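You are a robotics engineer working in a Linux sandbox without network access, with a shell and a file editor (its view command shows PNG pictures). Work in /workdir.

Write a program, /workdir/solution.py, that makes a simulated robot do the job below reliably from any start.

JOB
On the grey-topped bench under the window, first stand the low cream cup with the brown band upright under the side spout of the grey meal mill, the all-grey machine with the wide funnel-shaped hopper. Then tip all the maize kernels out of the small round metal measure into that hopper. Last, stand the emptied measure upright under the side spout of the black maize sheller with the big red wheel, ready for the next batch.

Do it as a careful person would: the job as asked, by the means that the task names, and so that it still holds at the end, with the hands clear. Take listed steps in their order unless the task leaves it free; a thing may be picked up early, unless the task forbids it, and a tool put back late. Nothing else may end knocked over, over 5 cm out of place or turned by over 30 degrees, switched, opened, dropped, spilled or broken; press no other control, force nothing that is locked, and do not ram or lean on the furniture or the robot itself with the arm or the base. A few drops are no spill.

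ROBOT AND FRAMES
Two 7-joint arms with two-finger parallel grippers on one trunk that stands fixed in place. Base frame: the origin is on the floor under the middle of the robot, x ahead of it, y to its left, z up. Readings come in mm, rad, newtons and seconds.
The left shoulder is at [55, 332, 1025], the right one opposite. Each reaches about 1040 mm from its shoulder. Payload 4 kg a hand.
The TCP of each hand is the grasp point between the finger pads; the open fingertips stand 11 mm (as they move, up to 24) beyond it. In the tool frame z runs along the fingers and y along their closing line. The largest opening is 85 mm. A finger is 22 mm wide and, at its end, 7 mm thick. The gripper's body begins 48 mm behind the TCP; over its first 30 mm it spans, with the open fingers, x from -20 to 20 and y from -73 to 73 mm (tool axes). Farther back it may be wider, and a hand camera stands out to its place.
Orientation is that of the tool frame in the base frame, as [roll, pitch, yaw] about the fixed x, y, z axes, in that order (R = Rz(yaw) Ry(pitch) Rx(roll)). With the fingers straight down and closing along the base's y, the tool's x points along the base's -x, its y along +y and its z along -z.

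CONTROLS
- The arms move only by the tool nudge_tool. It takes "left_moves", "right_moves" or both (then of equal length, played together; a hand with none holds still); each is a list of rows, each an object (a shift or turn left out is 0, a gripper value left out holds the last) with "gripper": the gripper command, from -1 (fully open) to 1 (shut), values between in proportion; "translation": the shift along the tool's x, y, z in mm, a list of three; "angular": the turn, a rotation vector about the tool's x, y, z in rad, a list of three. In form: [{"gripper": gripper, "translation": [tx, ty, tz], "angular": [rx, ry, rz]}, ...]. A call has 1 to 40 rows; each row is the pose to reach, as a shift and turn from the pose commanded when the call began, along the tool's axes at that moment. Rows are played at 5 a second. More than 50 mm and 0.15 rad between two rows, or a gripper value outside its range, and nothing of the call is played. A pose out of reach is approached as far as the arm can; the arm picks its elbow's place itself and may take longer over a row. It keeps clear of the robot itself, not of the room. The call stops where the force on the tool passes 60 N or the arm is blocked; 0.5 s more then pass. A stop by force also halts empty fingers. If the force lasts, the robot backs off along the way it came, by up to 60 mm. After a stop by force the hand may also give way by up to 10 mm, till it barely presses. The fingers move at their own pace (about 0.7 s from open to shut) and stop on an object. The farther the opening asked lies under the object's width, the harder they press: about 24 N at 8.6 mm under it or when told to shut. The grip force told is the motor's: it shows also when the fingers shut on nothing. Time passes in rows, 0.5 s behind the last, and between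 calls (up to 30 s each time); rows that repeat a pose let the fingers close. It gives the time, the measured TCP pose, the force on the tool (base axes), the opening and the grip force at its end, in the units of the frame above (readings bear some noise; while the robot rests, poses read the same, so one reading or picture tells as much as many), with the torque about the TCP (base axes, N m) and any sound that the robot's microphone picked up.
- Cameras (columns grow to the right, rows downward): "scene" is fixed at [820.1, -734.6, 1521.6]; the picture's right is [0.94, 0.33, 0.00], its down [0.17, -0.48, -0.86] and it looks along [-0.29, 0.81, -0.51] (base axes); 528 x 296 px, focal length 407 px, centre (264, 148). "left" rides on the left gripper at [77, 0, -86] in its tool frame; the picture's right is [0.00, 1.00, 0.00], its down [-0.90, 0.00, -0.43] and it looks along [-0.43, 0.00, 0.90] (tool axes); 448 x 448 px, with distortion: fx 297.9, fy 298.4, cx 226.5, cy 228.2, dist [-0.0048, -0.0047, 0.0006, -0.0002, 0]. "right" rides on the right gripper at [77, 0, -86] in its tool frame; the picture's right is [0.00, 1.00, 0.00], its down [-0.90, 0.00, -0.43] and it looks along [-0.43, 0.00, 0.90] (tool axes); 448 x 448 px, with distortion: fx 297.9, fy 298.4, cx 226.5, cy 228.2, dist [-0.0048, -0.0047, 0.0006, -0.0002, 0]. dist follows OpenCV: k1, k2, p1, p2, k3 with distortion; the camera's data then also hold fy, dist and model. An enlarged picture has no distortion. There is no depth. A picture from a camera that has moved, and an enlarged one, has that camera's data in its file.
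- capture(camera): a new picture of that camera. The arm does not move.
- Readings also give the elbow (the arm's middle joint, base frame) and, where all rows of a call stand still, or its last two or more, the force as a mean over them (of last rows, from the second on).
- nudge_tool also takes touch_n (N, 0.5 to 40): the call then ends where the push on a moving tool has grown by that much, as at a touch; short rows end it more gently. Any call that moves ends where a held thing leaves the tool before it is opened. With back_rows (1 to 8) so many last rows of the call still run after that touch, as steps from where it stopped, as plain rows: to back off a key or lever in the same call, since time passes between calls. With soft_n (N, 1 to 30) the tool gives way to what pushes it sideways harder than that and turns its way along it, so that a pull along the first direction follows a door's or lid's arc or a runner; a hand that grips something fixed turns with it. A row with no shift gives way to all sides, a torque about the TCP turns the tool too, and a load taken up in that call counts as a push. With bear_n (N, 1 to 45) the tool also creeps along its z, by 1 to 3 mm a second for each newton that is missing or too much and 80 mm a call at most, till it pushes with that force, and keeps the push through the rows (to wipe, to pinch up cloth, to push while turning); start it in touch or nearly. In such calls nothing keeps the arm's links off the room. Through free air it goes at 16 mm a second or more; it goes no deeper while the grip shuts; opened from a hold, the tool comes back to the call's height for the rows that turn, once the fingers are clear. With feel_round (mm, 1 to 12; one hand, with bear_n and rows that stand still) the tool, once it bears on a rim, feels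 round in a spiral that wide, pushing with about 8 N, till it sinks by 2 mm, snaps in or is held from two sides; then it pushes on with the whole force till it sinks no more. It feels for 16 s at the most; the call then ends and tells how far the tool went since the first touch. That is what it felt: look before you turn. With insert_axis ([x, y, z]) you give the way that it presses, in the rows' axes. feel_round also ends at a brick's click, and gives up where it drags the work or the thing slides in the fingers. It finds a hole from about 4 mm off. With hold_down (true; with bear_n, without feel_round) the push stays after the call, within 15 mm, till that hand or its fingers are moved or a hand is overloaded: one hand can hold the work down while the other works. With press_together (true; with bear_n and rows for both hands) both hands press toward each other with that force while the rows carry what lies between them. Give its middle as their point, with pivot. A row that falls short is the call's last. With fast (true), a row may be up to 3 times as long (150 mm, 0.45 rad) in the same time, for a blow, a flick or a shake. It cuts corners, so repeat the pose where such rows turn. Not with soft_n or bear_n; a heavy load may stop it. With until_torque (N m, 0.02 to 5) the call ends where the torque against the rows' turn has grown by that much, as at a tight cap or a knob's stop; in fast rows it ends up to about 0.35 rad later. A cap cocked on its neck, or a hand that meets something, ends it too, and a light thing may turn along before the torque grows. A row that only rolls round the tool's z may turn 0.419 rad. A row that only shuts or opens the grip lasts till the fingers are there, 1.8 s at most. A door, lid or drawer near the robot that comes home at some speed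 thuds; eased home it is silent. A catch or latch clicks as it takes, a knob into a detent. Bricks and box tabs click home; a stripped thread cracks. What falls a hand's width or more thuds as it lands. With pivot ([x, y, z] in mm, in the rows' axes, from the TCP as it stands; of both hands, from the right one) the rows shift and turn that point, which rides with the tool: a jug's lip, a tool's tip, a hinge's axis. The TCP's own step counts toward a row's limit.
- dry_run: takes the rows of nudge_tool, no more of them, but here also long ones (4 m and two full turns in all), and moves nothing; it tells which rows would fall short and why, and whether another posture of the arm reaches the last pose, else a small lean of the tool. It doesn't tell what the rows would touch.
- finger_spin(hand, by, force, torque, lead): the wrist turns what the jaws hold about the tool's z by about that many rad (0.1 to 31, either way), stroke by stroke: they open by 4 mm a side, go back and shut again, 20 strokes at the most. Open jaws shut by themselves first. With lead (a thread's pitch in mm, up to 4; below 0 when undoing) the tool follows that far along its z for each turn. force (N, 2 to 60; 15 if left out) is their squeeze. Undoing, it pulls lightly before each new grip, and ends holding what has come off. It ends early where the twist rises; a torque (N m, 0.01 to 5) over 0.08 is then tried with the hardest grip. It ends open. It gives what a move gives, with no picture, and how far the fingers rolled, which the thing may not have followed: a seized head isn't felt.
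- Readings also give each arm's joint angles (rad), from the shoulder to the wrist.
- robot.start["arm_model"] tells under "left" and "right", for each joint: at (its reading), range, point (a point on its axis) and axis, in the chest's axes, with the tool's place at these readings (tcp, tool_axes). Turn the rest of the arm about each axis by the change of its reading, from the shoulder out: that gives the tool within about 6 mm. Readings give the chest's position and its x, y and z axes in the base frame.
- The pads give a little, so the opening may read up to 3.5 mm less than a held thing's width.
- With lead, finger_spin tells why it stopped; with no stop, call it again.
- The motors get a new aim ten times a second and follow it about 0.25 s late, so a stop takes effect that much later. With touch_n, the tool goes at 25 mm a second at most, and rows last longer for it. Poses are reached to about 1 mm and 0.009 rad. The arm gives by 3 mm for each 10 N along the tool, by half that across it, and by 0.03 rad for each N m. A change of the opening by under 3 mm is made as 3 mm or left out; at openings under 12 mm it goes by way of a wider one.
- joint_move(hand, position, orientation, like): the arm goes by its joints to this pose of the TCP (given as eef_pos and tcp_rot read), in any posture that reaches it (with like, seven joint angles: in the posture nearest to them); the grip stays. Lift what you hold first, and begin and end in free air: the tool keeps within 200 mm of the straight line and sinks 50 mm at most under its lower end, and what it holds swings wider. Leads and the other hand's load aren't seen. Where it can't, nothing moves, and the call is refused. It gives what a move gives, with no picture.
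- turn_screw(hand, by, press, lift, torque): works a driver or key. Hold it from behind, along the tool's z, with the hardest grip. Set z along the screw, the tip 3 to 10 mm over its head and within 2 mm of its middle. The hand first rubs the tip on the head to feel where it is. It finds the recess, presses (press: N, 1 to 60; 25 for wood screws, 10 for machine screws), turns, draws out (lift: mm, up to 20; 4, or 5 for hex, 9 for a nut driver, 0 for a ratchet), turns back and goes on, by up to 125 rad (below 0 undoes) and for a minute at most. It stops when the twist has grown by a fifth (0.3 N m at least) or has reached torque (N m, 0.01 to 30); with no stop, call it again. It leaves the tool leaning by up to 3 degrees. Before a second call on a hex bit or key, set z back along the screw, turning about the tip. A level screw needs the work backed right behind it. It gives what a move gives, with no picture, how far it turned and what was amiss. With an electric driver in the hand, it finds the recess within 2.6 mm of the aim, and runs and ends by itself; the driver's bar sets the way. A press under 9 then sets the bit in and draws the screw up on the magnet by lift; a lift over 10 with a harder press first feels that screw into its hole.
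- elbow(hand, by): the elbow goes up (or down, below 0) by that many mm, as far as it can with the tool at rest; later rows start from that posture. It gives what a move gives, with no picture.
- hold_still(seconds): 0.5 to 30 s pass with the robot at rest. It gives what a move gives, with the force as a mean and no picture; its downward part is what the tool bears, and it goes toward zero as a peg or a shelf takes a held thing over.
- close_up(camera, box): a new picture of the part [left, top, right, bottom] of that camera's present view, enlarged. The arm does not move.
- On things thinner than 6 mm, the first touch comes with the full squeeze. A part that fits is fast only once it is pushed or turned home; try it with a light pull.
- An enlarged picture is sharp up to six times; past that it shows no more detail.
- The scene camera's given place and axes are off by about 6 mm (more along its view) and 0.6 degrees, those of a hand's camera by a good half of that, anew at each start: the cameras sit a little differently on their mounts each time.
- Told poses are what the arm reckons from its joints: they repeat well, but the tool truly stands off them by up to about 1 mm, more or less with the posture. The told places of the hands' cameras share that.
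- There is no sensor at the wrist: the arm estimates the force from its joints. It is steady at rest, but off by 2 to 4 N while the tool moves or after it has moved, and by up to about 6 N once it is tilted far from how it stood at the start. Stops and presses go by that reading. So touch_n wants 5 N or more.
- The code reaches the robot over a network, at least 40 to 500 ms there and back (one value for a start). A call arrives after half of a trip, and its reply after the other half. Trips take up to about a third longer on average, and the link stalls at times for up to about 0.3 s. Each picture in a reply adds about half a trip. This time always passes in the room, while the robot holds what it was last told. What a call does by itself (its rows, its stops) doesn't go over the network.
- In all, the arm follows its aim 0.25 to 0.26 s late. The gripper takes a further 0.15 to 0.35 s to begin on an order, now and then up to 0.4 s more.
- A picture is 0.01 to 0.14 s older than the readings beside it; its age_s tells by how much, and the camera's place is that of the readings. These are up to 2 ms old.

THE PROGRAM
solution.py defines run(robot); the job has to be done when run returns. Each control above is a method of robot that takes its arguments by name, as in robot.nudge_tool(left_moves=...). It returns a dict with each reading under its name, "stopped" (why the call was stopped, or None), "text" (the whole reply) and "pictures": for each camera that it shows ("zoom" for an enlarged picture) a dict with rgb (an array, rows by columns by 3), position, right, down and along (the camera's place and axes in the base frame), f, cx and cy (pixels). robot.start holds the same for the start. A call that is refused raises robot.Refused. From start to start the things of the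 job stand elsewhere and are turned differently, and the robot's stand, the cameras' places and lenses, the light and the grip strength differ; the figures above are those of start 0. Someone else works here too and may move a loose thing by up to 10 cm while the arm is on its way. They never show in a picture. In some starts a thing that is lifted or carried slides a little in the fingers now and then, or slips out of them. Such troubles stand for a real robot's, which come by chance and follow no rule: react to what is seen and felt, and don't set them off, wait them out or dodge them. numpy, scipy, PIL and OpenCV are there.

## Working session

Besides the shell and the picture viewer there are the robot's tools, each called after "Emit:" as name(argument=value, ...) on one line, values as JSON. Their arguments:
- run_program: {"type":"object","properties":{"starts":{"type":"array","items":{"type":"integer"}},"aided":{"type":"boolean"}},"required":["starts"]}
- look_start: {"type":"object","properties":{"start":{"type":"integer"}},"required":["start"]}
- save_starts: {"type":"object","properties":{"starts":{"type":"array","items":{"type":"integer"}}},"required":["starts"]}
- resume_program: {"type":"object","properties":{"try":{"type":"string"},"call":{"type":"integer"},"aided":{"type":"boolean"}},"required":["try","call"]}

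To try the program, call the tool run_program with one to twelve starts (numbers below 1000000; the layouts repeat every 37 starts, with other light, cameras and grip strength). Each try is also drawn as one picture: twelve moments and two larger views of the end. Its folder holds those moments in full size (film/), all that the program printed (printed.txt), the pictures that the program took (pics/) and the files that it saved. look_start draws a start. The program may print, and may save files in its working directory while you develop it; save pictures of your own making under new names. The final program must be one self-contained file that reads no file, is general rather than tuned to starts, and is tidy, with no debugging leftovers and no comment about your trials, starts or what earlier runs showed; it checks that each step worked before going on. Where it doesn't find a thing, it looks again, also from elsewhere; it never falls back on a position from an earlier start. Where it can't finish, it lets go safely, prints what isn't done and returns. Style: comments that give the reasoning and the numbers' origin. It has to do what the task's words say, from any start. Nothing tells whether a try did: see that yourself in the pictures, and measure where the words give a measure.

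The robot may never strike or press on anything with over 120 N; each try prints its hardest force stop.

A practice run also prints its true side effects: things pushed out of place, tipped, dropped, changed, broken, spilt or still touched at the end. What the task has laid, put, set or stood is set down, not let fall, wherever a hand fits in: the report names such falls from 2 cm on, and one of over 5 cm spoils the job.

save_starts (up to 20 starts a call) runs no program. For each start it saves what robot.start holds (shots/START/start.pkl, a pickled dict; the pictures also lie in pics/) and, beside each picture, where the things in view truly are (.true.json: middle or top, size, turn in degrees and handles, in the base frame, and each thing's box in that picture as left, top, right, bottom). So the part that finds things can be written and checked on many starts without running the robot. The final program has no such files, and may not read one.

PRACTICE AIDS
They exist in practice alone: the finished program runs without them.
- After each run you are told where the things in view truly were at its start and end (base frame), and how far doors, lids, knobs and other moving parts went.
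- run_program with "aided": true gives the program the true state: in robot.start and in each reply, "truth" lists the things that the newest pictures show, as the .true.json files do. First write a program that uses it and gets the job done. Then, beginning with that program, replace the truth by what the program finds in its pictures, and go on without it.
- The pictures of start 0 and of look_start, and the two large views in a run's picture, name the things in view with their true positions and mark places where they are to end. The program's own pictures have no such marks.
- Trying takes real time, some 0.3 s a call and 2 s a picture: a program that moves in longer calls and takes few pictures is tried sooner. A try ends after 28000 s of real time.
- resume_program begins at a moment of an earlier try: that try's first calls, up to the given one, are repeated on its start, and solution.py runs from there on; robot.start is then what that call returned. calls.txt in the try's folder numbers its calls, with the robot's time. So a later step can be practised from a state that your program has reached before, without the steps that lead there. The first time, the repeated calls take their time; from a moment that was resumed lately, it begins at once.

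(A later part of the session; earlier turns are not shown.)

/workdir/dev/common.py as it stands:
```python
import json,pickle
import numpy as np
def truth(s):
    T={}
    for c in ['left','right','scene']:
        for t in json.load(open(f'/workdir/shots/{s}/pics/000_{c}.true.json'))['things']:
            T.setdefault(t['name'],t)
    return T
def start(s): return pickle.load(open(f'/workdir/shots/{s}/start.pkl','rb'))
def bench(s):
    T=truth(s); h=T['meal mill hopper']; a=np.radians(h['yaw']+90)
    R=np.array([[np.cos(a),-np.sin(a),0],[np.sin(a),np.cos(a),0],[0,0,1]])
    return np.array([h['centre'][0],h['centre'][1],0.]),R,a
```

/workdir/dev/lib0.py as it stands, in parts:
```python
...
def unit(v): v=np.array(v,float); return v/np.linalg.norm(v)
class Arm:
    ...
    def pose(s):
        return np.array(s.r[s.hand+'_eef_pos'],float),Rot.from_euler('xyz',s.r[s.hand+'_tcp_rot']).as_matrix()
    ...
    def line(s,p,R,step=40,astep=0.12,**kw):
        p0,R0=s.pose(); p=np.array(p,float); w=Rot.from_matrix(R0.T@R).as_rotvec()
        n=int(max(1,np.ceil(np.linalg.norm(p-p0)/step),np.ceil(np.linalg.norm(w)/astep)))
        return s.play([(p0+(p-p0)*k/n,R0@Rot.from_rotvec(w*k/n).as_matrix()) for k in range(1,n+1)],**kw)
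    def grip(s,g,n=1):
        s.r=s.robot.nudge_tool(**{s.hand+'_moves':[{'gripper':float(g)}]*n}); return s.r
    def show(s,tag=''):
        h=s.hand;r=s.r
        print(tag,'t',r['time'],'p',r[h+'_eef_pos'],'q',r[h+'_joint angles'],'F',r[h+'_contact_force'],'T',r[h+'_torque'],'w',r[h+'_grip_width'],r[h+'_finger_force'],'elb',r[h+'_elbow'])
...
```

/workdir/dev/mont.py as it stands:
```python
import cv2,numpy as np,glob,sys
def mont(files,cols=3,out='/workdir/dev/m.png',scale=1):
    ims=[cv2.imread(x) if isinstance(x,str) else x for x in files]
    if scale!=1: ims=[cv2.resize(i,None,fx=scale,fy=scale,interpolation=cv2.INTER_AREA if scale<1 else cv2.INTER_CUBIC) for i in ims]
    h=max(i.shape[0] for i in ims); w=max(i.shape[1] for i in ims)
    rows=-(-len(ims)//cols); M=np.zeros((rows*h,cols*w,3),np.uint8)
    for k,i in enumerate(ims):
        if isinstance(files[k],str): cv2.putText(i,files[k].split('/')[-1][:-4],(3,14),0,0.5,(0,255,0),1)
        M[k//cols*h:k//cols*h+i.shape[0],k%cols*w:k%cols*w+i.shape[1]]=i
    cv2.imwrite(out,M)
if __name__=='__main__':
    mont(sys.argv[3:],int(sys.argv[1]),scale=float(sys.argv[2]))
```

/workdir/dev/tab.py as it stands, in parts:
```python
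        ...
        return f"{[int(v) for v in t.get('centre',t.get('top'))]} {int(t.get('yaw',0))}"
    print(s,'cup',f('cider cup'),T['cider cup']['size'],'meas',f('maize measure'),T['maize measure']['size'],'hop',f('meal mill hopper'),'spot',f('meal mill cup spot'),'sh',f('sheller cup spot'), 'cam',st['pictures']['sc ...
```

View /workdir/dev/m.png

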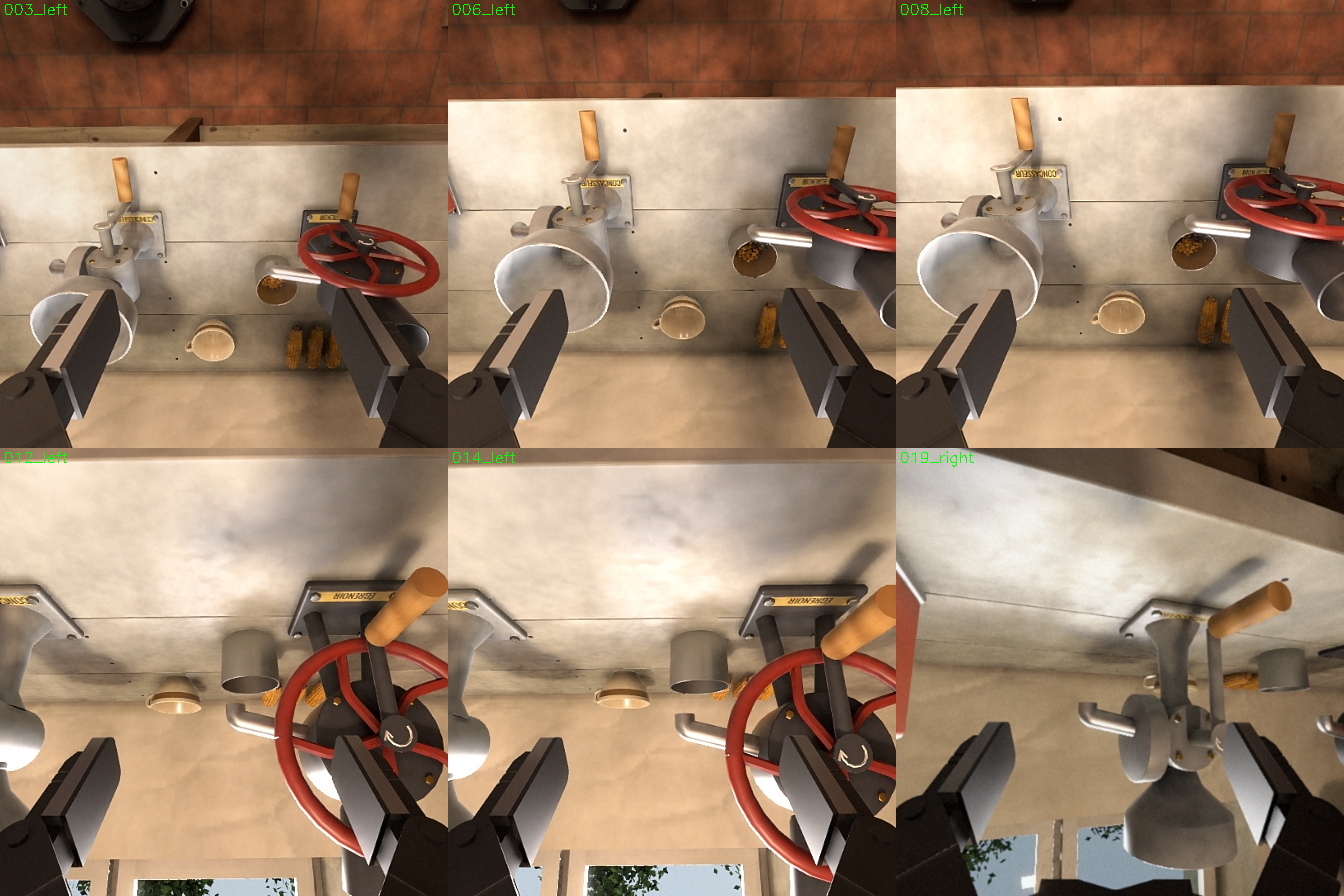

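View /workdir/runs/005_start0/film.png

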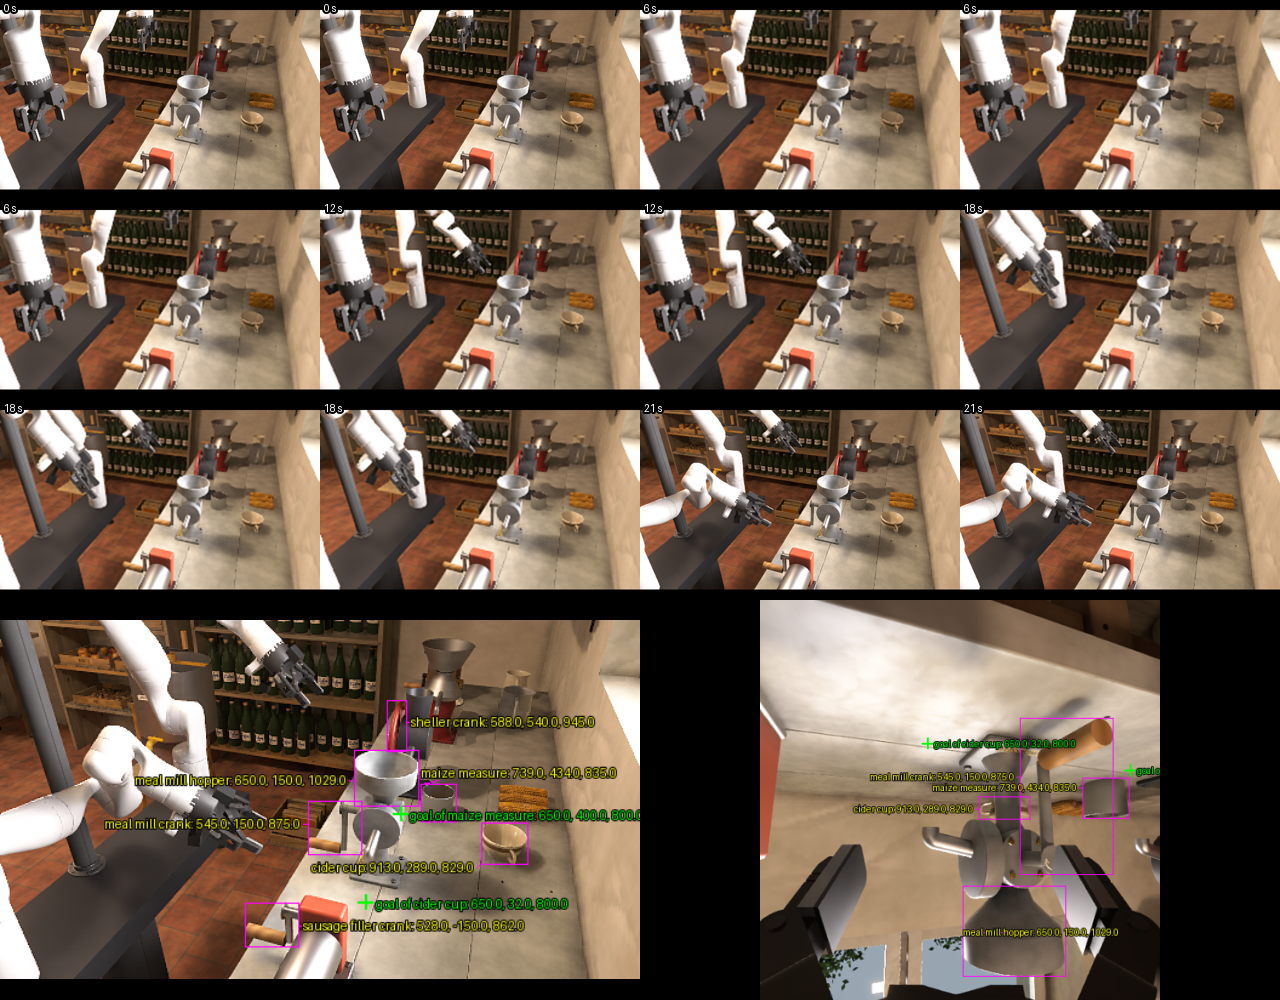

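```bash
cd /workdir; cat > dev/rect.py <<'E'
import cv2,json,numpy as np
from common import *
def load(path):
    c=json.load(open(path[:-4]+'.json')); c={k:(np.array(v) if isinstance(v,list) else v) for k,v in c.items()}
    c['rgb']=cv2.imread(path)[:,:,::-1].copy(); return c
def proj(c,P):
    d=P-c['position']; z=d@c['along']; x=d@c['right']/z; y=d@c['down']/z
    if 'dist' in c:
        k1,k2,p1,p2,k3=c['dist']; r2=x*x+y*y; g=1+k1*r2+k2*r2*r2+k3*r2**3
        x,y=x*g+2*p1*x*y+p2*(r2+2*x*x),y*g+p1*(r2+2*y*y)+2*p2*x*y
    u=c['cx']+c['f']*x-.5; v=c['cy']+c.get('fy',c['f'])*y-.5
    return np.where(z>1,u,-1e3),np.where(z>1,v,-1e3)
def rect(c,s,fn,ar,br,sc=2,tick=20):
    o,R,_=bench(s)
    A,B=np.meshgrid(np.arange(ar[0],ar[1],np.sign(ar[1]-ar[0])/sc),np.arange(br[0],br[1],np.sign(br[1]-br[0])/sc))
    P=np.stack(np.broadcast_arrays(*fn(A,B)),-1)@R.T+o
    u,v=proj(c,P)
    im=cv2.remap(c['rgb'][:,:,::-1].copy(),u.astype('f'),v.astype('f'),cv2.INTER_CUBIC); ov=im.copy()
    for a in range(int(np.ceil(min(ar)/tick))*tick,max(ar),tick):
        x=int(abs(a-ar[0])*sc); cv2.line(ov,(x,0),(x,9999),(0,255,0),1)
        if a%(2*tick)==0: cv2.putText(im,str(a),(x-12,12),0,.4,(0,255,255),1);cv2.putText(ov,str(a),(x-12,12),0,.4,(0,255,255),1)
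    for b in range(int(np.ceil(min(br)/tick))*tick,max(br),tick):
        y=int(abs(b-br[0])*sc); cv2.line(ov,(0,y),(9999,y),(0,255,0),1)
        if b%(2*tick)==0: cv2.putText(im,str(b),(0,y+4),0,.4,(0,255,255),1);cv2.putText(ov,str(b),(0,y+4),0,.4,(0,255,255),1)
    return cv2.addWeighted(im,.75,ov,.25,0)
E
cd dev; python3 - <<'E'
from rect import *
from mont import mont
D='/workdir/runs/005_start0/pics/'
a=rect(load(D+'019_right.png'),0,lambda A,B:(0,A,B),(150,-170),(1100,780))
b=rect(load(D+'012_left.png'),0,lambda A,B:(0,A,B),(520,200),(1100,780))
c=rect(load(D+'012_left.png'),0,lambda A,B:(-62,A,B),(520,200),(1100,780))
d=rect(load('/workdir/runs/004_start0/pics/003_zoom.png'),0,lambda A,B:(A,0,B),(-190,130),(1100,780))
mont([a,b,c,d],2)
E
```

```text
(no output)
```

View /workdir/dev/m.png

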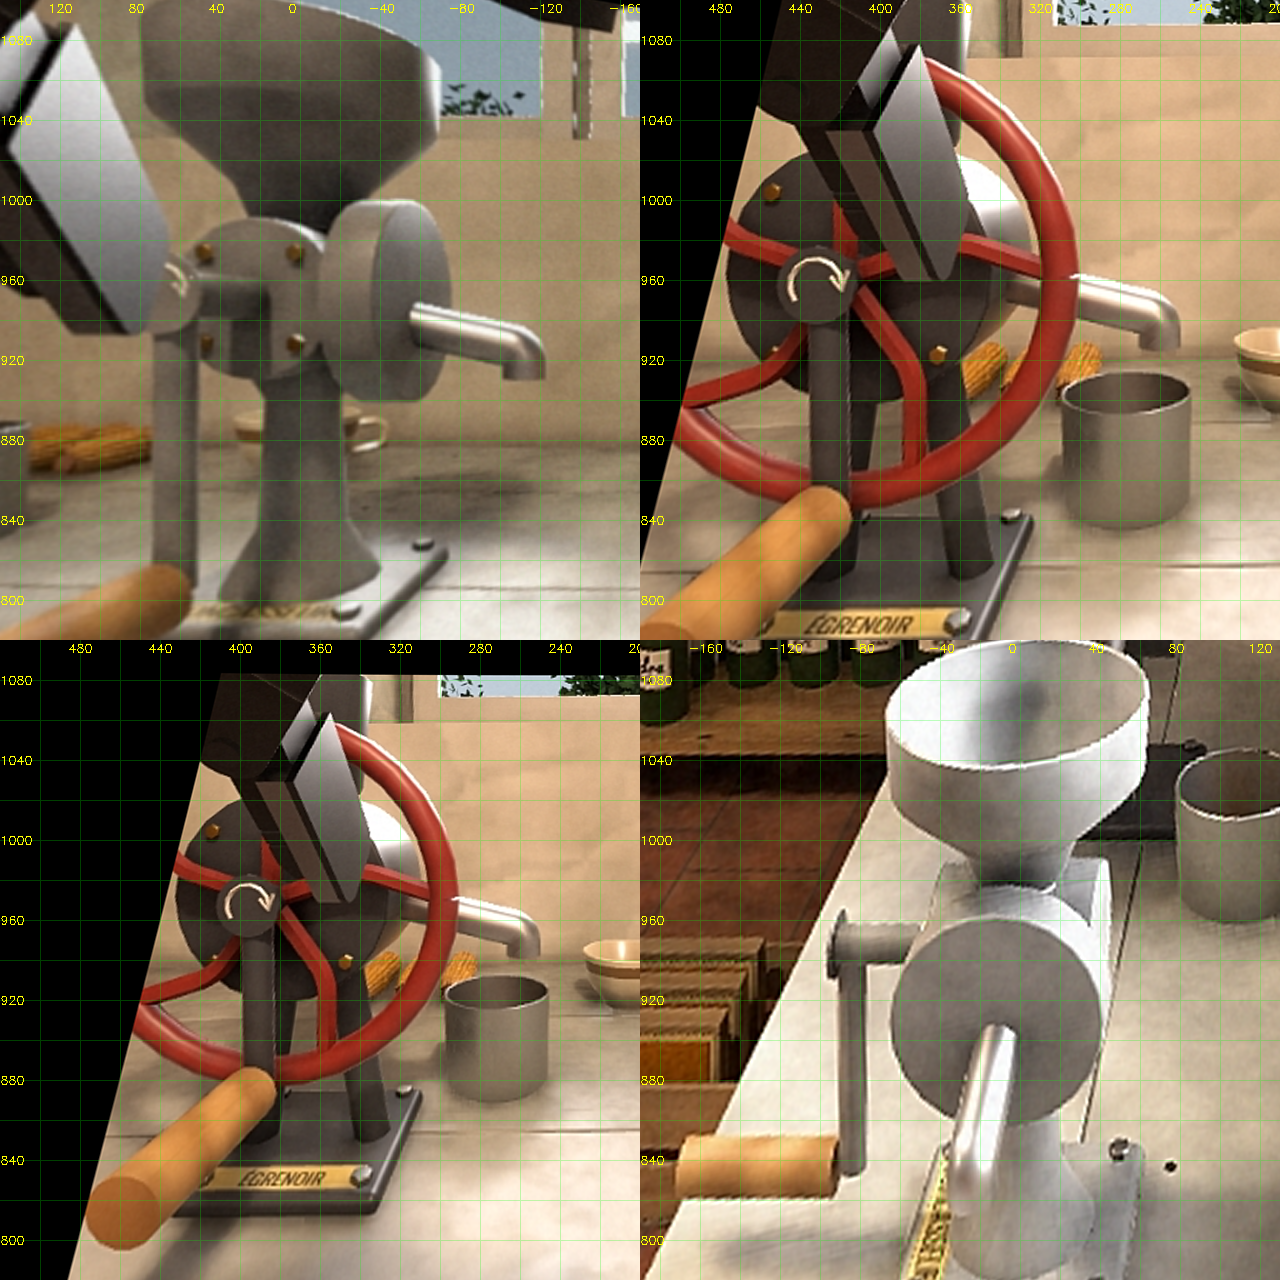

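```bash
cd /workdir/dev; python3 - <<'E'
from rect import *
from mont import mont
import pickle
def sc(s):
    c=start(s)['pictures']['scene']; return c
D='/workdir/runs/005_start0/pics/'
a=rect(load(D+'003_left.png'),0,lambda A,B:(B,A,800),(1000,-600),(500,-260),sc=.9,tick=50)
b=rect(sc(11),11,lambda A,B:(B,A,800),(1000,-600),(500,-260),sc=.9,tick=50)
mont([a,b],1)
E
```

```text
(no output)
```

View /workdir/dev/m.png

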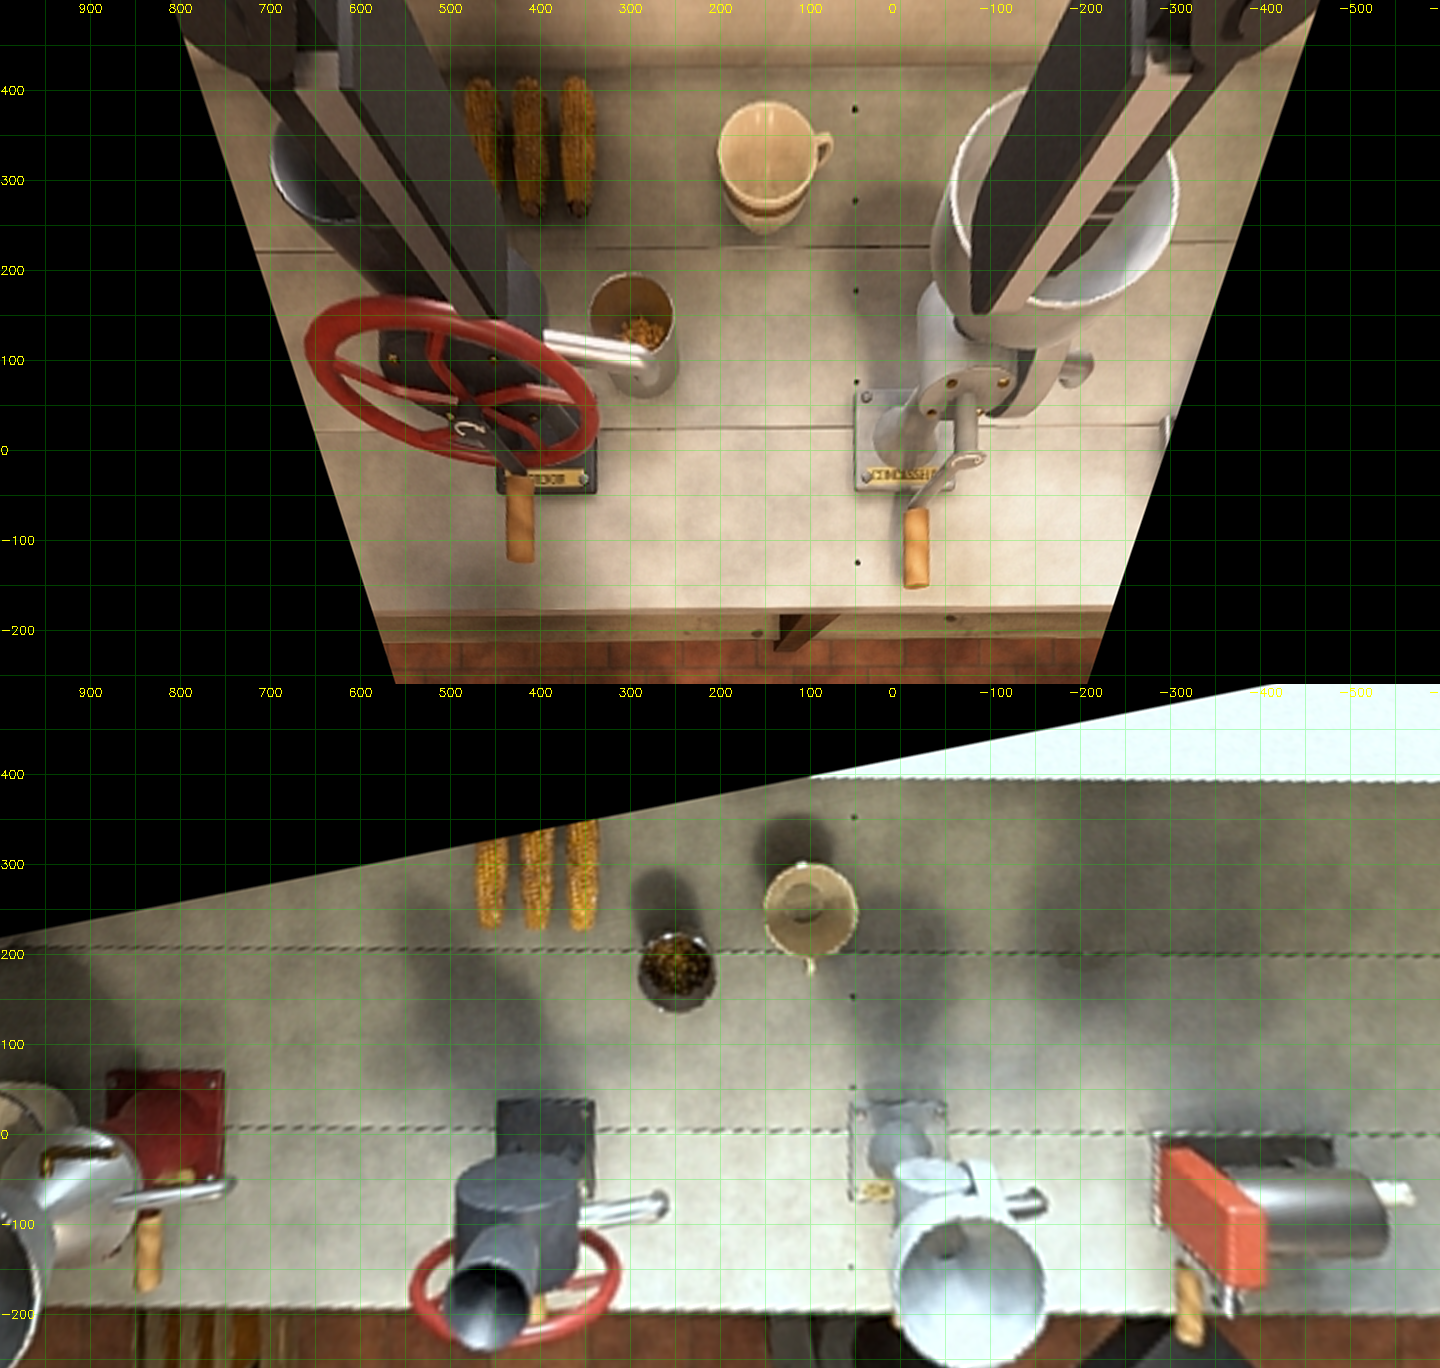

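```bash
cd /workdir/dev; python3 - <<'E'
from common import *
from scipy.spatial.transform import Rotation as Rot
np.set_printoptions(precision=3,suppress=True,linewidth=150)
for s in (0,13):
  for h in ('left','right'):
    m=start(s)['arm_model'][h]
    P=np.array(m['point']+[m['tcp']]);A=np.array(m['axis']);T=np.array(m['tool_axes']).T
    for i in range(7):
        R=Rot.from_rotvec(-m['at'][i]*A[i]/np.linalg.norm(A[i])).as_matrix()
        P[i+1:]=(P[i+1:]-P[i])@R.T+P[i]; A[i+1:]=A[i+1:]@R.T; T=R@T
    print(s,h);print(np.c_[np.diff(P,axis=0),A]);print(P[0],T)
E
```

```text
0 left
[[ -0.03    5.323 128.4     0.      0.     -1.   ]
 [  0.027   6.475 210.425  -0.      1.      0.   ]
 [  0.016  -6.41  210.362   0.     -0.      1.   ]
 [ -0.006  -6.365 208.497   0.      1.      0.   ]
 [ -0.048  -0.142 105.837  -0.     -0.      1.   ]
 [ -0.031  -0.196 167.502   0.      1.      0.   ]
 [  0.041   0.039 142.001  -0.     -0.      1.   ]]
[  60.   330.  -128.4] [[-1.  0. -0.]
 [-0. -1. -0.]
 [-0. -0.  1.]]
0 right
[[  0.024  -5.408 128.4     0.      0.      1.   ]
 [  0.029  -6.352 210.347   0.      1.      0.   ]
 [  0.042   6.418 210.392  -0.     -0.     -1.   ]
 [  0.001   6.42  208.411   0.      1.      0.   ]
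 [ -0.028   0.135 105.895   0.     -0.     -1.   ]
 [ -0.018   0.168 167.4     0.      1.     -0.   ]
 [  0.032   0.014 142.1    -0.     -0.     -1.   ]]
[  60.  -330.  -128.4] [[-1. -0.  0.]
 [ 0. -1.  0.]
 [ 0.  0.  1.]]
13 left
[[  0.002   5.334 128.4     0.      0.     -1.   ]
 [  0.021   6.393 210.383  -0.      1.      0.   ]
 [ -0.046  -6.337 210.335  -0.     -0.      1.   ]
 [ -0.035  -6.45  208.407   0.      1.      0.   ]
 [ -0.02   -0.203 105.93    0.     -0.      1.   ]
 [ -0.029  -0.096 167.5     0.      1.     -0.   ]
 [  0.021   0.016 142.     -0.      0.      1.   ]]
[  60.   330.  -128.4] [[-1. -0. -0.]
 [ 0. -1.  0.]
 [-0.  0.  1.]]
13 right
[[ -0.029  -5.366 128.4     0.      0.      1.   ]
 [ -0.03   -6.374 210.349   0.      1.      0.   ]
 [  0.05    6.446 210.387   0.      0.     -1.   ]
 [ -0.019   6.336 208.368   0.      1.     -0.   ]
 [ -0.022   0.144 105.935   0.      0.     -1.   ]
 [ -0.036   0.239 167.5    -0.      1.     -0.   ]
 [  0.002   0.044 142.      0.     -0.     -1.   ]]
[  60.  -330.  -128.4] [[-1.  0. -0.]
 [-0. -1.  0.]
 [-0.  0.  1.]]
```

```bash
cd /workdir; cat > dev/kin.py <<'E'
def rot_z(a):
    c, s, o, l = np.cos(a), np.sin(a), np.zeros_like(a), np.ones_like(a)
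    return np.stack([c, -s, o, s, c, o, o, o, l], -1).reshape(np.shape(a) + (3, 3))
def rot_y(a):
    c, s, o, l = np.cos(a), np.sin(a), np.zeros_like(a), np.ones_like(a)
    return np.stack([c, o, s, o, l, o, -s, o, c], -1).reshape(np.shape(a) + (3, 3))
class Chain:
    def __init__(self, start, hand):
        m = start['arm_model'][hand]
        pts = np.array(m['point'] + [m['tcp']]); axes = np.array(m['axis']); tool = np.array(m['tool_axes']).T
        for i in range(7):
            back = Rot.from_rotvec(-m['at'][i] * unit(axes[i])).as_matrix()
            pts[i + 1:] = (pts[i + 1:] - pts[i]) @ back.T + pts[i]
            axes[i + 1:] = axes[i + 1:] @ back.T
            tool = back @ tool
        self.origin = pts[0] + start['chest position']
        self.links = np.diff(pts, axis=0)
        self.sign = np.sign(axes.sum(1))
        self.tool = np.round(tool)
        self.low, self.high = np.array(m['range']).T
    def frames(self, q):
        q = np.atleast_2d(q) * self.sign
        n = len(q)
        P = np.empty((n, 8, 3)); F = np.empty((n, 8, 3, 3))
        P[:, 0] = self.origin
        R = np.eye(3)
        for i in range(7):
            R = R @ (rot_y if i % 2 else rot_z)(q[:, i])
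            F[:, i] = R
            P[:, i + 1] = P[:, i] + R @ self.links[i]
        F[:, 7] = R @ self.tool
        return P, F
E
cat dev/lib0.py dev/kin.py > solution.py; cat >> solution.py <<'E'
def run(robot):
    b=Arm(robot,'right'); ch=Chain(robot.start,'right')
    c=robot.start['pictures']['scene']
    def px(P):
        d=np.array(P)-c['position']; return c['cx']+c['f']*(d@c['right'])/(d@c['along']),c['cy']+c['f']*(d@c['down'])/(d@c['along'])
    out=[]
    p=np.array([700,-200,1200.]); view=unit(p-[100,0,0]-c['position'])
    z=unit(np.cross(view,[0,0,1])); 
    for k,roll in enumerate([0,90,180,-90]):
        y=view; R=np.c_[np.cross(y,z),y,z]@Rot.from_euler('z',roll,degrees=True).as_matrix()
        t0=b.r['time']; q0=b.q(); t=time.time()
        try: b.r=robot.joint_move(hand='right',position=list(p),orientation=list(Rot.from_matrix(R).as_euler('xyz')))
        except robot.Refused as e: print('refused',e); continue
        b.show(f'dt {b.r["time"]-t0:.1f} real {time.time()-t:.1f} dq {np.round(b.q()-q0,2)}'); 
        if k==0: print(b.r['text'])
        P,F=ch.frames(b.q()); print('fk err',P[0,7]-b.pose()[0],'elb',P[0,3]-b.r['right_elbow'], 'pos err',b.pose()[0]-p, Rot.from_matrix(R.T@b.pose()[1]).as_rotvec())
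        if k>=2: b.grip(0.6)
        u,v=px(p-z*140)
        r=robot.close_up(camera='scene',box=[int(u-125),int(v-70),int(u+125),int(v+70)])
        out.append((r['pictures']['zoom'],b.pose()))
        robot.capture(camera='right')
    for dq in (0.03,0.1,0.3):
        q=b.q()+dq*np.array([0,0,1,0,0,1,0]); P,F=ch.frames(q); t0=b.r['time']
        b.r=robot.joint_move(hand='right',position=list(P[0,7]),orientation=list(Rot.from_matrix(F[0,7]).as_euler('xyz')),like=list(q))
        print(dq,'dt',b.r['time']-t0,'qerr',np.round(b.q()-q,3),'perr',b.pose()[0]-P[0,7])
    pickle.dump(out,open('hand.pkl','wb'))
E
```

```text
(no output)
```

Emit:
run_program(starts=[0], aided=true)

```text
start 0: the program ran to its end; ended at 34 s after 17 calls; force stops 0; side effects: none; picture: runs/006_start0/film.png
truly, at the start (base frame, mm): cider cup middle [913.0, 289.0, 829.0], turned -67.0 degrees; meal mill cup spot top [650.0, 32.0, 800.0], turned -90.0 degrees; maize measure middle [739.0, 434.0, 835.0], turned 61.0 degrees; meal mill hopper middle [650.0, 150.0, 1029.0], turned -90.0 degrees; sheller cup spot top [650.0, 400.0, 800.0], turned -90.0 degrees; sheller crank middle [588.0, 540.0, 945.0], turned to -0.0 degrees (shut 0.0, open 360.0); meal mill crank middle [545.0, 150.0, 875.0], turned to 0.0 degrees (shut 0.0, open 360.0); sausage filler crank middle [528.0, -150.0, 862.0], turned to 0.0 degrees (shut 0.0, open 360.0); egg middle [528.0, -610.0, 824.0], turned -13.0 degrees
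truly, at the end (base frame, mm): cider cup middle [913.0, 289.0, 829.0], turned -67.0 degrees; meal mill cup spot top [650.0, 32.0, 800.0], turned -90.0 degrees; maize measure middle [739.0, 434.0, 835.0], turned 61.0 degrees; meal mill hopper middle [650.0, 150.0, 1029.0], turned -90.0 degrees; sheller cup spot top [650.0, 400.0, 800.0], turned -90.0 degrees; sausage filler crank middle [528.0, -150.0, 862.0], turned to 0.0 degrees (shut 0.0, open 360.0); sheller crank middle [588.0, 540.0, 945.0], turned to -0.0 degrees (shut 0.0, open 360.0); meal mill crank middle [545.0, 150.0, 875.0], turned to 0.0 degrees (shut 0.0, open 360.0)
truly, parts that move: sheller crank turns from 0 (shut) to 360 (open) degrees: -0 at the start, -0 to -0 on the way, -0 at the end; meal mill crank turns from 0 (shut) to 360 (open) degrees: 0 at the start, 0 to 0 on the way, 0 at the end; sausage filler crank turns from 0 (shut) to 360 (open) degrees: 0 at the start, 0 to 0 on the way, 0 at the end
, -1.492, 2.012, -0.215, -0.709, -1.585] F [0.9, 0.9, -1.3] T [-0.12, -0.18, 0.33] w 85.2 0.0 elb [264.0, -577.0, 1299.0]
time: 7.6
left_eef_pos: [373.4, 335.1, 1129.6]
left_tcp_rot: [-3.138, -0.002, -3.14]
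left_contact_force: [0.0, 0.0, 0.2]
left_torque: [0.1, 0.1, 0.12]
left_grip_width: 85.2
left_finger_force: 0.1
left_joint angles: [-1.119, 0.606, -1.916, 1.567, 0.574, 1.766, 2.4]
left_elbow: [149.9, 547.0, 1374.1]
right_eef_pos: [700.0, -200.3, 1199.8]
right_tcp_rot: [-1.58, 1.063, -1.187]
right_contact_force: [0.9, 0.9, -1.3]
right_torque: [-0.12, -0.18, 0.33]
right_grip_width: 85.2
right_finger_force: 0.0
right_joint angles: [-0.845, 0.878, -1.492, 2.012, -0.215, -0.709, -1.585]
right_elbow: [264.0, -577.0, 1299.0]
chest position: [0.2, -0.1, 1025.0]
chest axes: [[1.0, 0.0, 0.0], [0.0, 1.0, 0.0], [0.0, 0.0, 1.0]]
fk err [ 0.79102435 -0.65685907 -0.18507137] elb [ 0.00875847  0.33070995 -0.379238  ] pos err [ 0.  -0.3 -0.2] [-0.00329319  0.00328907 -0.00013649]
dt 11.6 real 13.1 dq [ 0.39 -0.48  0.86  0.01  0.58 -0.04  3.63] t 19.2 p [699.3, -199.9, 1200.2] q [-0.456, 0.396, -0.632, 2.025, 0.363, -0.749, 2.047] F [0.5, 1.2, -2.5] T [0.0, -0.55, 0.3] w 85.2 0.0 elb [200.2, -405.8, 1415.1]
fk err [ 0.40876553 -1.19340799 -0.883844  ] elb [-0.24523613 -0.14943249 -0.48317233] pos err [-0.7  0.1  0.2] [ 0.00143025  0.0031808  -0.00136039]
dt 3.5 real 5.1 dq [-0.37  0.33 -0.69 -0.01 -0.41  0.07 -0.8 ] t 22.7 p [699.9, -200.4, 1199.9] q [-0.822, 0.73, -1.326, 2.012, -0.051, -0.675, 1.248] F [1.5, -0.4, -3.6] T [0.0, -0.69, 0.54] w 85.2 0.0 elb [240.0, -539.1, 1343.0]
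fk err [ 1.09533979 -1.26345599 -0.6081687 ] elb [ 0.63803706 -0.08472292 -0.34970176] pos err [-0.1 -0.4 -0.1] [ 0.00189738 -0.00404687  0.001867  ]
dt 5.0 real 7.0 dq [-0.02  0.11 -0.12  0.   -0.11 -0.03 -1.35] t 29.3 p [700.1, -199.7, 1199.6] q [-0.84, 0.841, -1.447, 2.016, -0.157, -0.703, -0.103] F [-0.2, -0.7, -0.9] T [-0.11, -0.5, 0.48] w 17.2 0.0 elb [258.1, -568.1, 1310.0]
fk err [-0.1253141   0.09902786 -0.15500749] elb [0.46482236 0.32897365 0.23567218] pos err [ 0.1  0.3 -0.4] [ 0.00391125 -0.00020718 -0.0003549 ]
0.03 dt 1.2999999999999972 qerr [ 0.    -0.008  0.012 -0.004  0.019  0.008 -0.026] perr [ 0.4482911  -0.12758757  0.37440284]
0.1 dt 1.1000000000000014 qerr [-0.006  0.019 -0.014  0.    -0.005 -0.002  0.022] perr [-0.283956   -0.21839094 -0.48739881]
0.3 dt 1.7000000000000028 qerr [-0.006  0.005 -0.004  0.002  0.016 -0.002 -0.008] perr [-0.37373786  0.02719209  0.13991773]
```

```bash
cd /workdir/dev; python3 - <<'E'
from rect import *
import rect as RR
from mont import mont
out=pickle.load(open('/workdir/runs/006_start0/hand.pkl','rb'))
ims=[]
for k,(c,(p,R)) in enumerate(out):
    RR.bench=lambda s:(p,R,0)
    ims.append(RR.rect(c,0,(lambda A,B:(B,0,A)) if k%2==0 else (lambda A,B:(0,B,A)),(-340,40),(120,-120),sc=2))
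mont(ims,2)
E
```

```text
(no output)
```

View /workdir/dev/m.png

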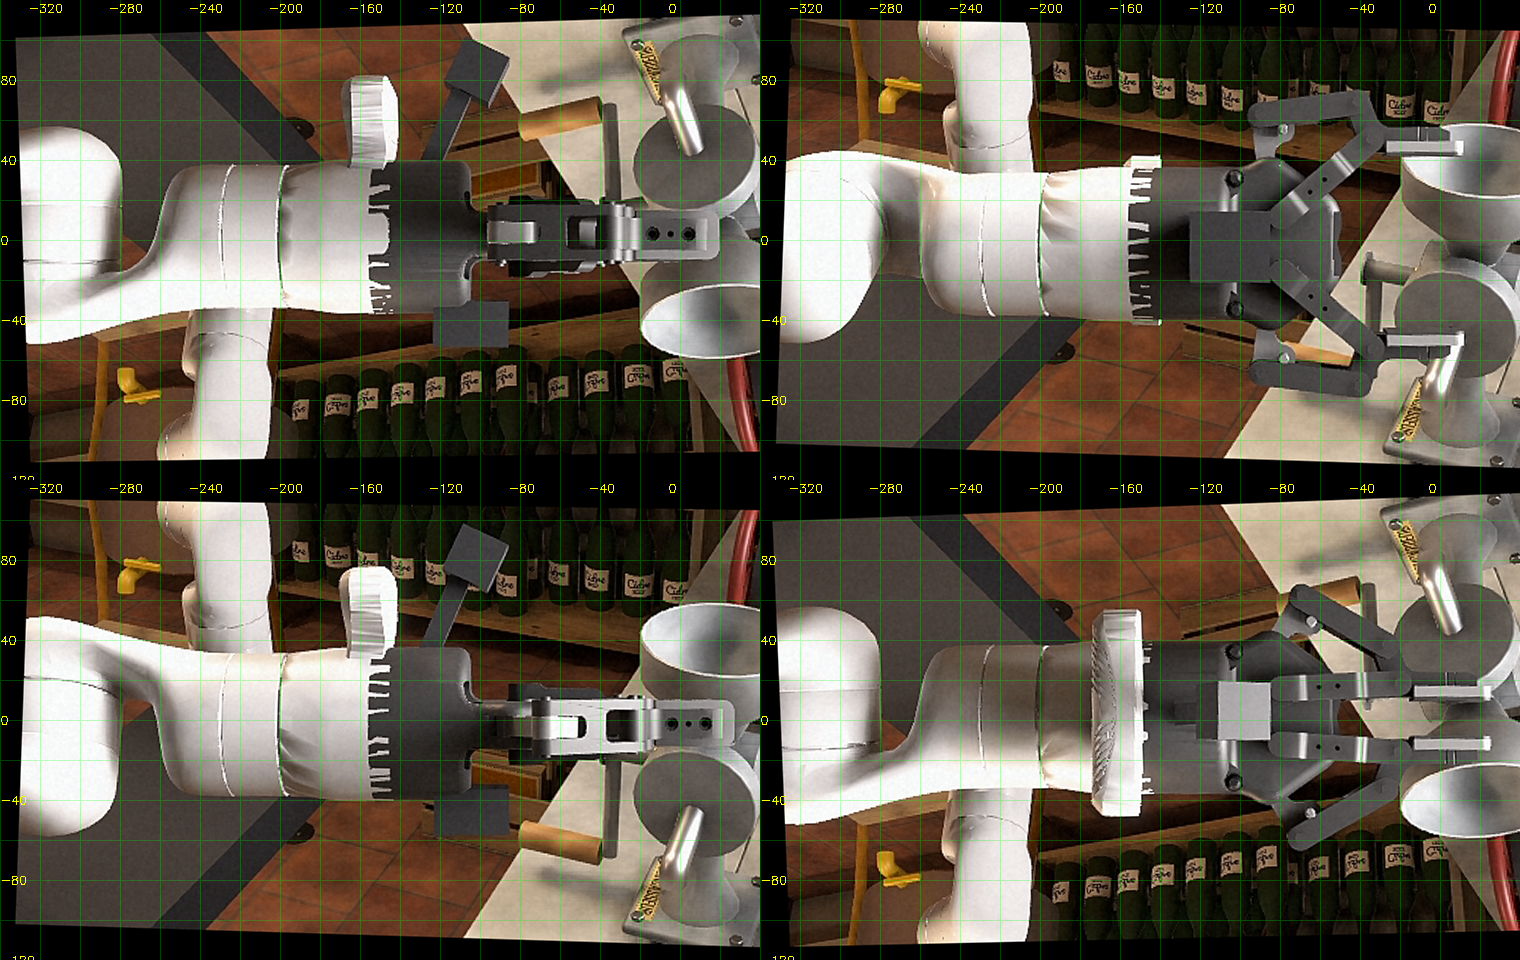

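```bash
cd /workdir/dev; python3 - <<'E'
from rect import *
from mont import mont
def sc(s): return start(s)['pictures']['scene']
ims=[rect(sc(s),s,lambda A,B:(0,A,B),(1050,-600),(1300,750),sc=.85,tick=50) for s in (6,22,33)]
mont(ims,1)
E
```

```text
(no output)
```

View /workdir/dev/m.png

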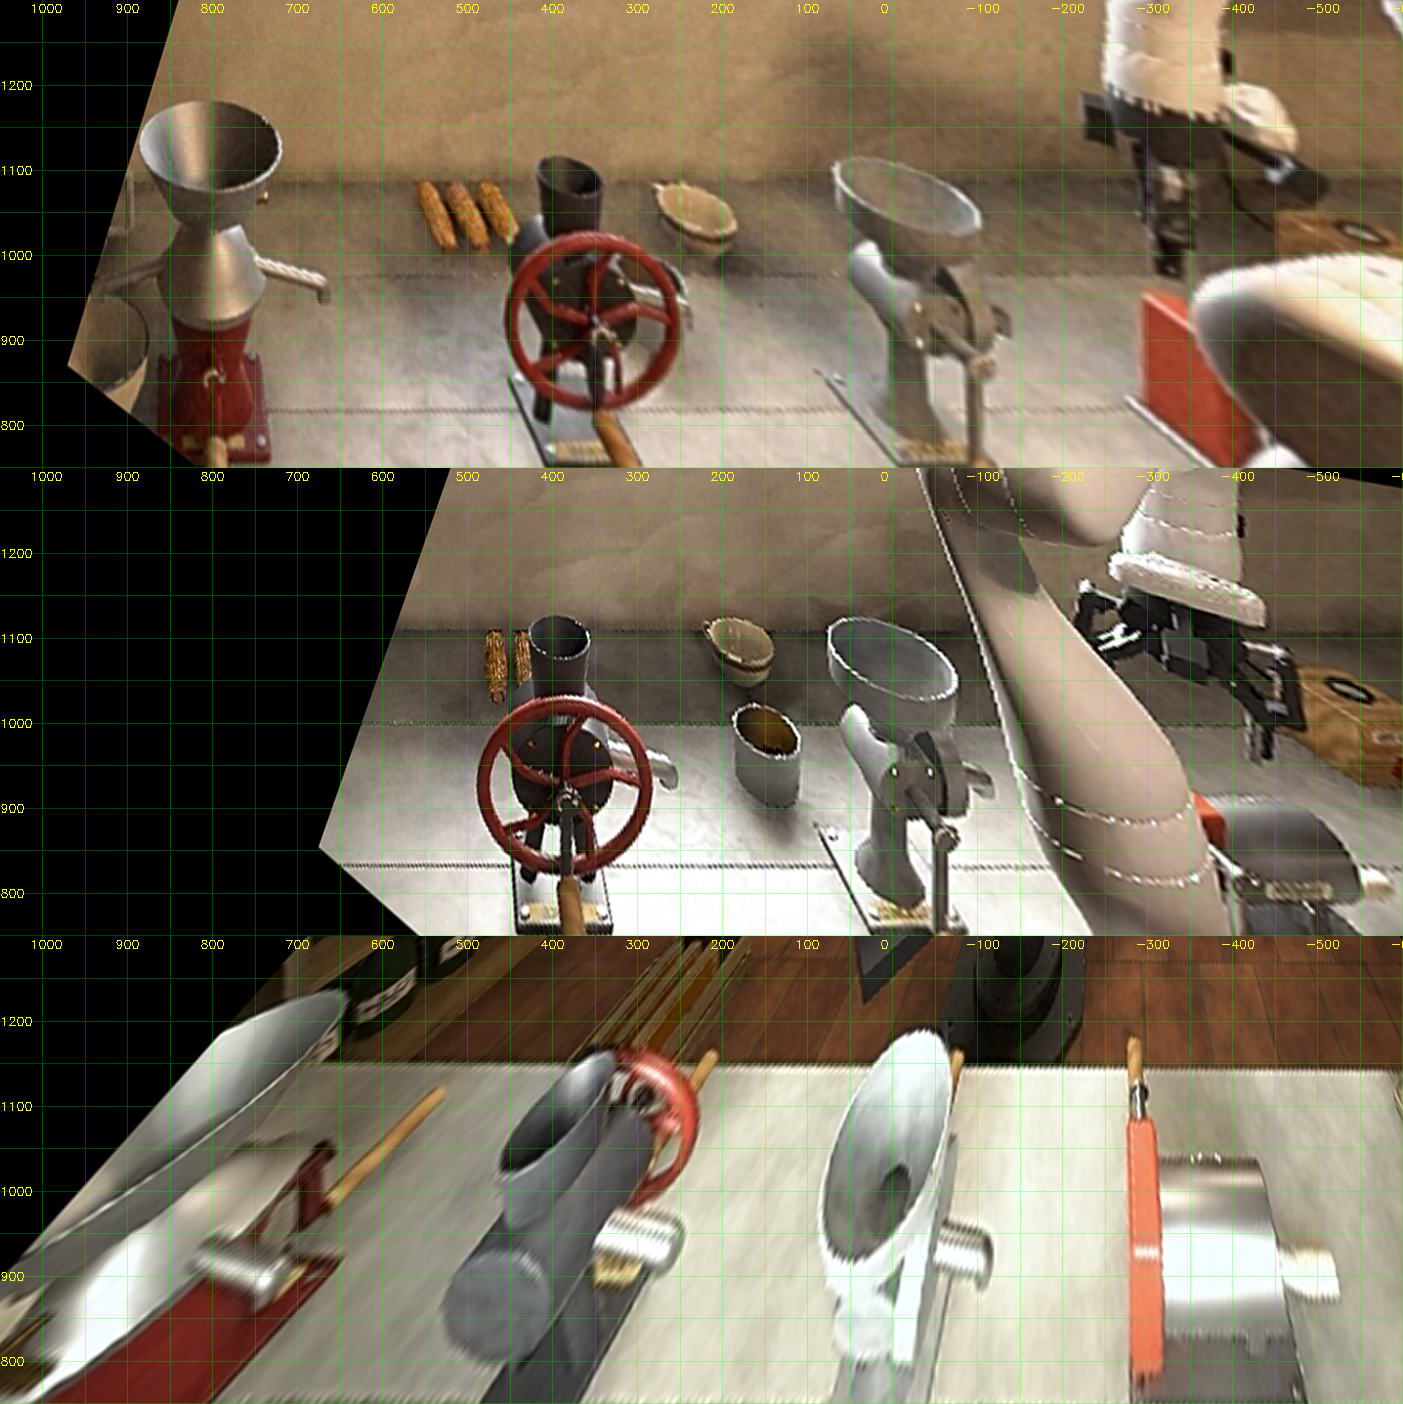

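```bash
cd /workdir/dev; cat > solids.py <<'E'
SOLIDS = [
    # meal mill: hopper (three steps), body, grinding disc, column, foot, plate, spout, crank
    ('z', (0, 0, 1052), (65, 20)), ('z', (0, 0, 1022), (54, 12)), ('z', (0, 0, 1000), (36, 14)),
    ('u', (0, 0, 950), (37, 43)), ('v', (0, -40, 950), (50, 16)), ('z', (0, 0, 860), (24, 60)),
    ('z', (0, 0, 820), (37, 20)), ('box', (0, 0, 804), (56, 56, 9)),
    ('v', (0, -88, 932), (16, 34)), ('z', (0, -117, 921), (11, 12)),
    ('u', (-65, 0, 950), (16, 26)), ('box', (-85, 0, 895), (7, 11, 58)), ('u', (-130, 0, 840), (15, 42)),
    # maize sheller: body, inlet, wheel, legs, plate, spout, crank
    ('u', (0, 390, 965), (58, 50)), ('z', (0, 390, 1050), (38, 42)), ('u', (-52, 390, 965), (104, 10)),
    ('box', (0, 390, 860), (20, 50, 60)), ('box', (0, 390, 804), (56, 56, 9)),
    ('v', (0, 293, 950), (17, 45)), ('z', (0, 252, 936), (11, 12)),
    ('box', (-68, 390, 920), (8, 14, 60)), ('u', (-113, 390, 875), (15, 42)),
    # the third machine beyond the sheller: bowl, body, spouts, crank
    ('z', (0, 815, 1090), (95, 50)), ('z', (0, 815, 930), (75, 130)), ('box', (0, 830, 890), (70, 180, 90)),
    ('box', (-120, 815, 880), (70, 25, 70)),
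    # sausage filler: gear case, barrel, crank; then the maize cobs
    ('box', (-20, -300, 875), (58, 24, 77)), ('box', (-20, -420, 862), (52, 110, 62)),
    ('box', (-88, -300, 880), (12, 16, 52)), ('u', (-143, -300, 845), (15, 44)),
    ('box', (310, 402, 818), (76, 76, 19)),
]
E
cat > ov.py <<'E'
from rect import *
from solids import SOLIDS
def draw(c,s,S=3,off=(0,0,0)):
    o,R,_=bench(s); im=cv2.resize(c['rgb'][:,:,::-1],None,fx=S,fy=S,interpolation=cv2.INTER_CUBIC)
    def poly(P,cl=True):
        u,v=proj(c,(np.array(P,float)+off)@R.T+o); 
        if (u<-900).any(): return
        cv2.polylines(im,[np.int32(np.c_[(u+.5)*S,(v+.5)*S])],cl,(0,255,0),1)
    t=np.linspace(0,2*np.pi,30)
    for k,cn,h in SOLIDS:
        cn=np.array(cn)
        if k=='box':
            for z in (-1,1): poly([cn+np.array(h)*[a,b,z] for a,b in((-1,-1),(-1,1),(1,1),(1,-1))])
            for a,b in((-1,-1),(-1,1),(1,1),(1,-1)): poly([cn+np.array(h)*[a,b,z] for z in (-1,1)])
        else:
            i='uvz'.index(k); E=np.eye(3)
            for z in (-1,1): poly(cn+z*h[1]*E[i]+h[0]*(np.outer(np.cos(t),E[(i+1)%3])+np.outer(np.sin(t),E[(i+2)%3])))
    return im
E
python3 - <<'E'
from ov import *
from mont import mont
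mont([draw(start(s)['pictures']['scene'],s,2)[:,250:] for s in (2,22,29,4)],2)
E
```

```text
(no output)
```

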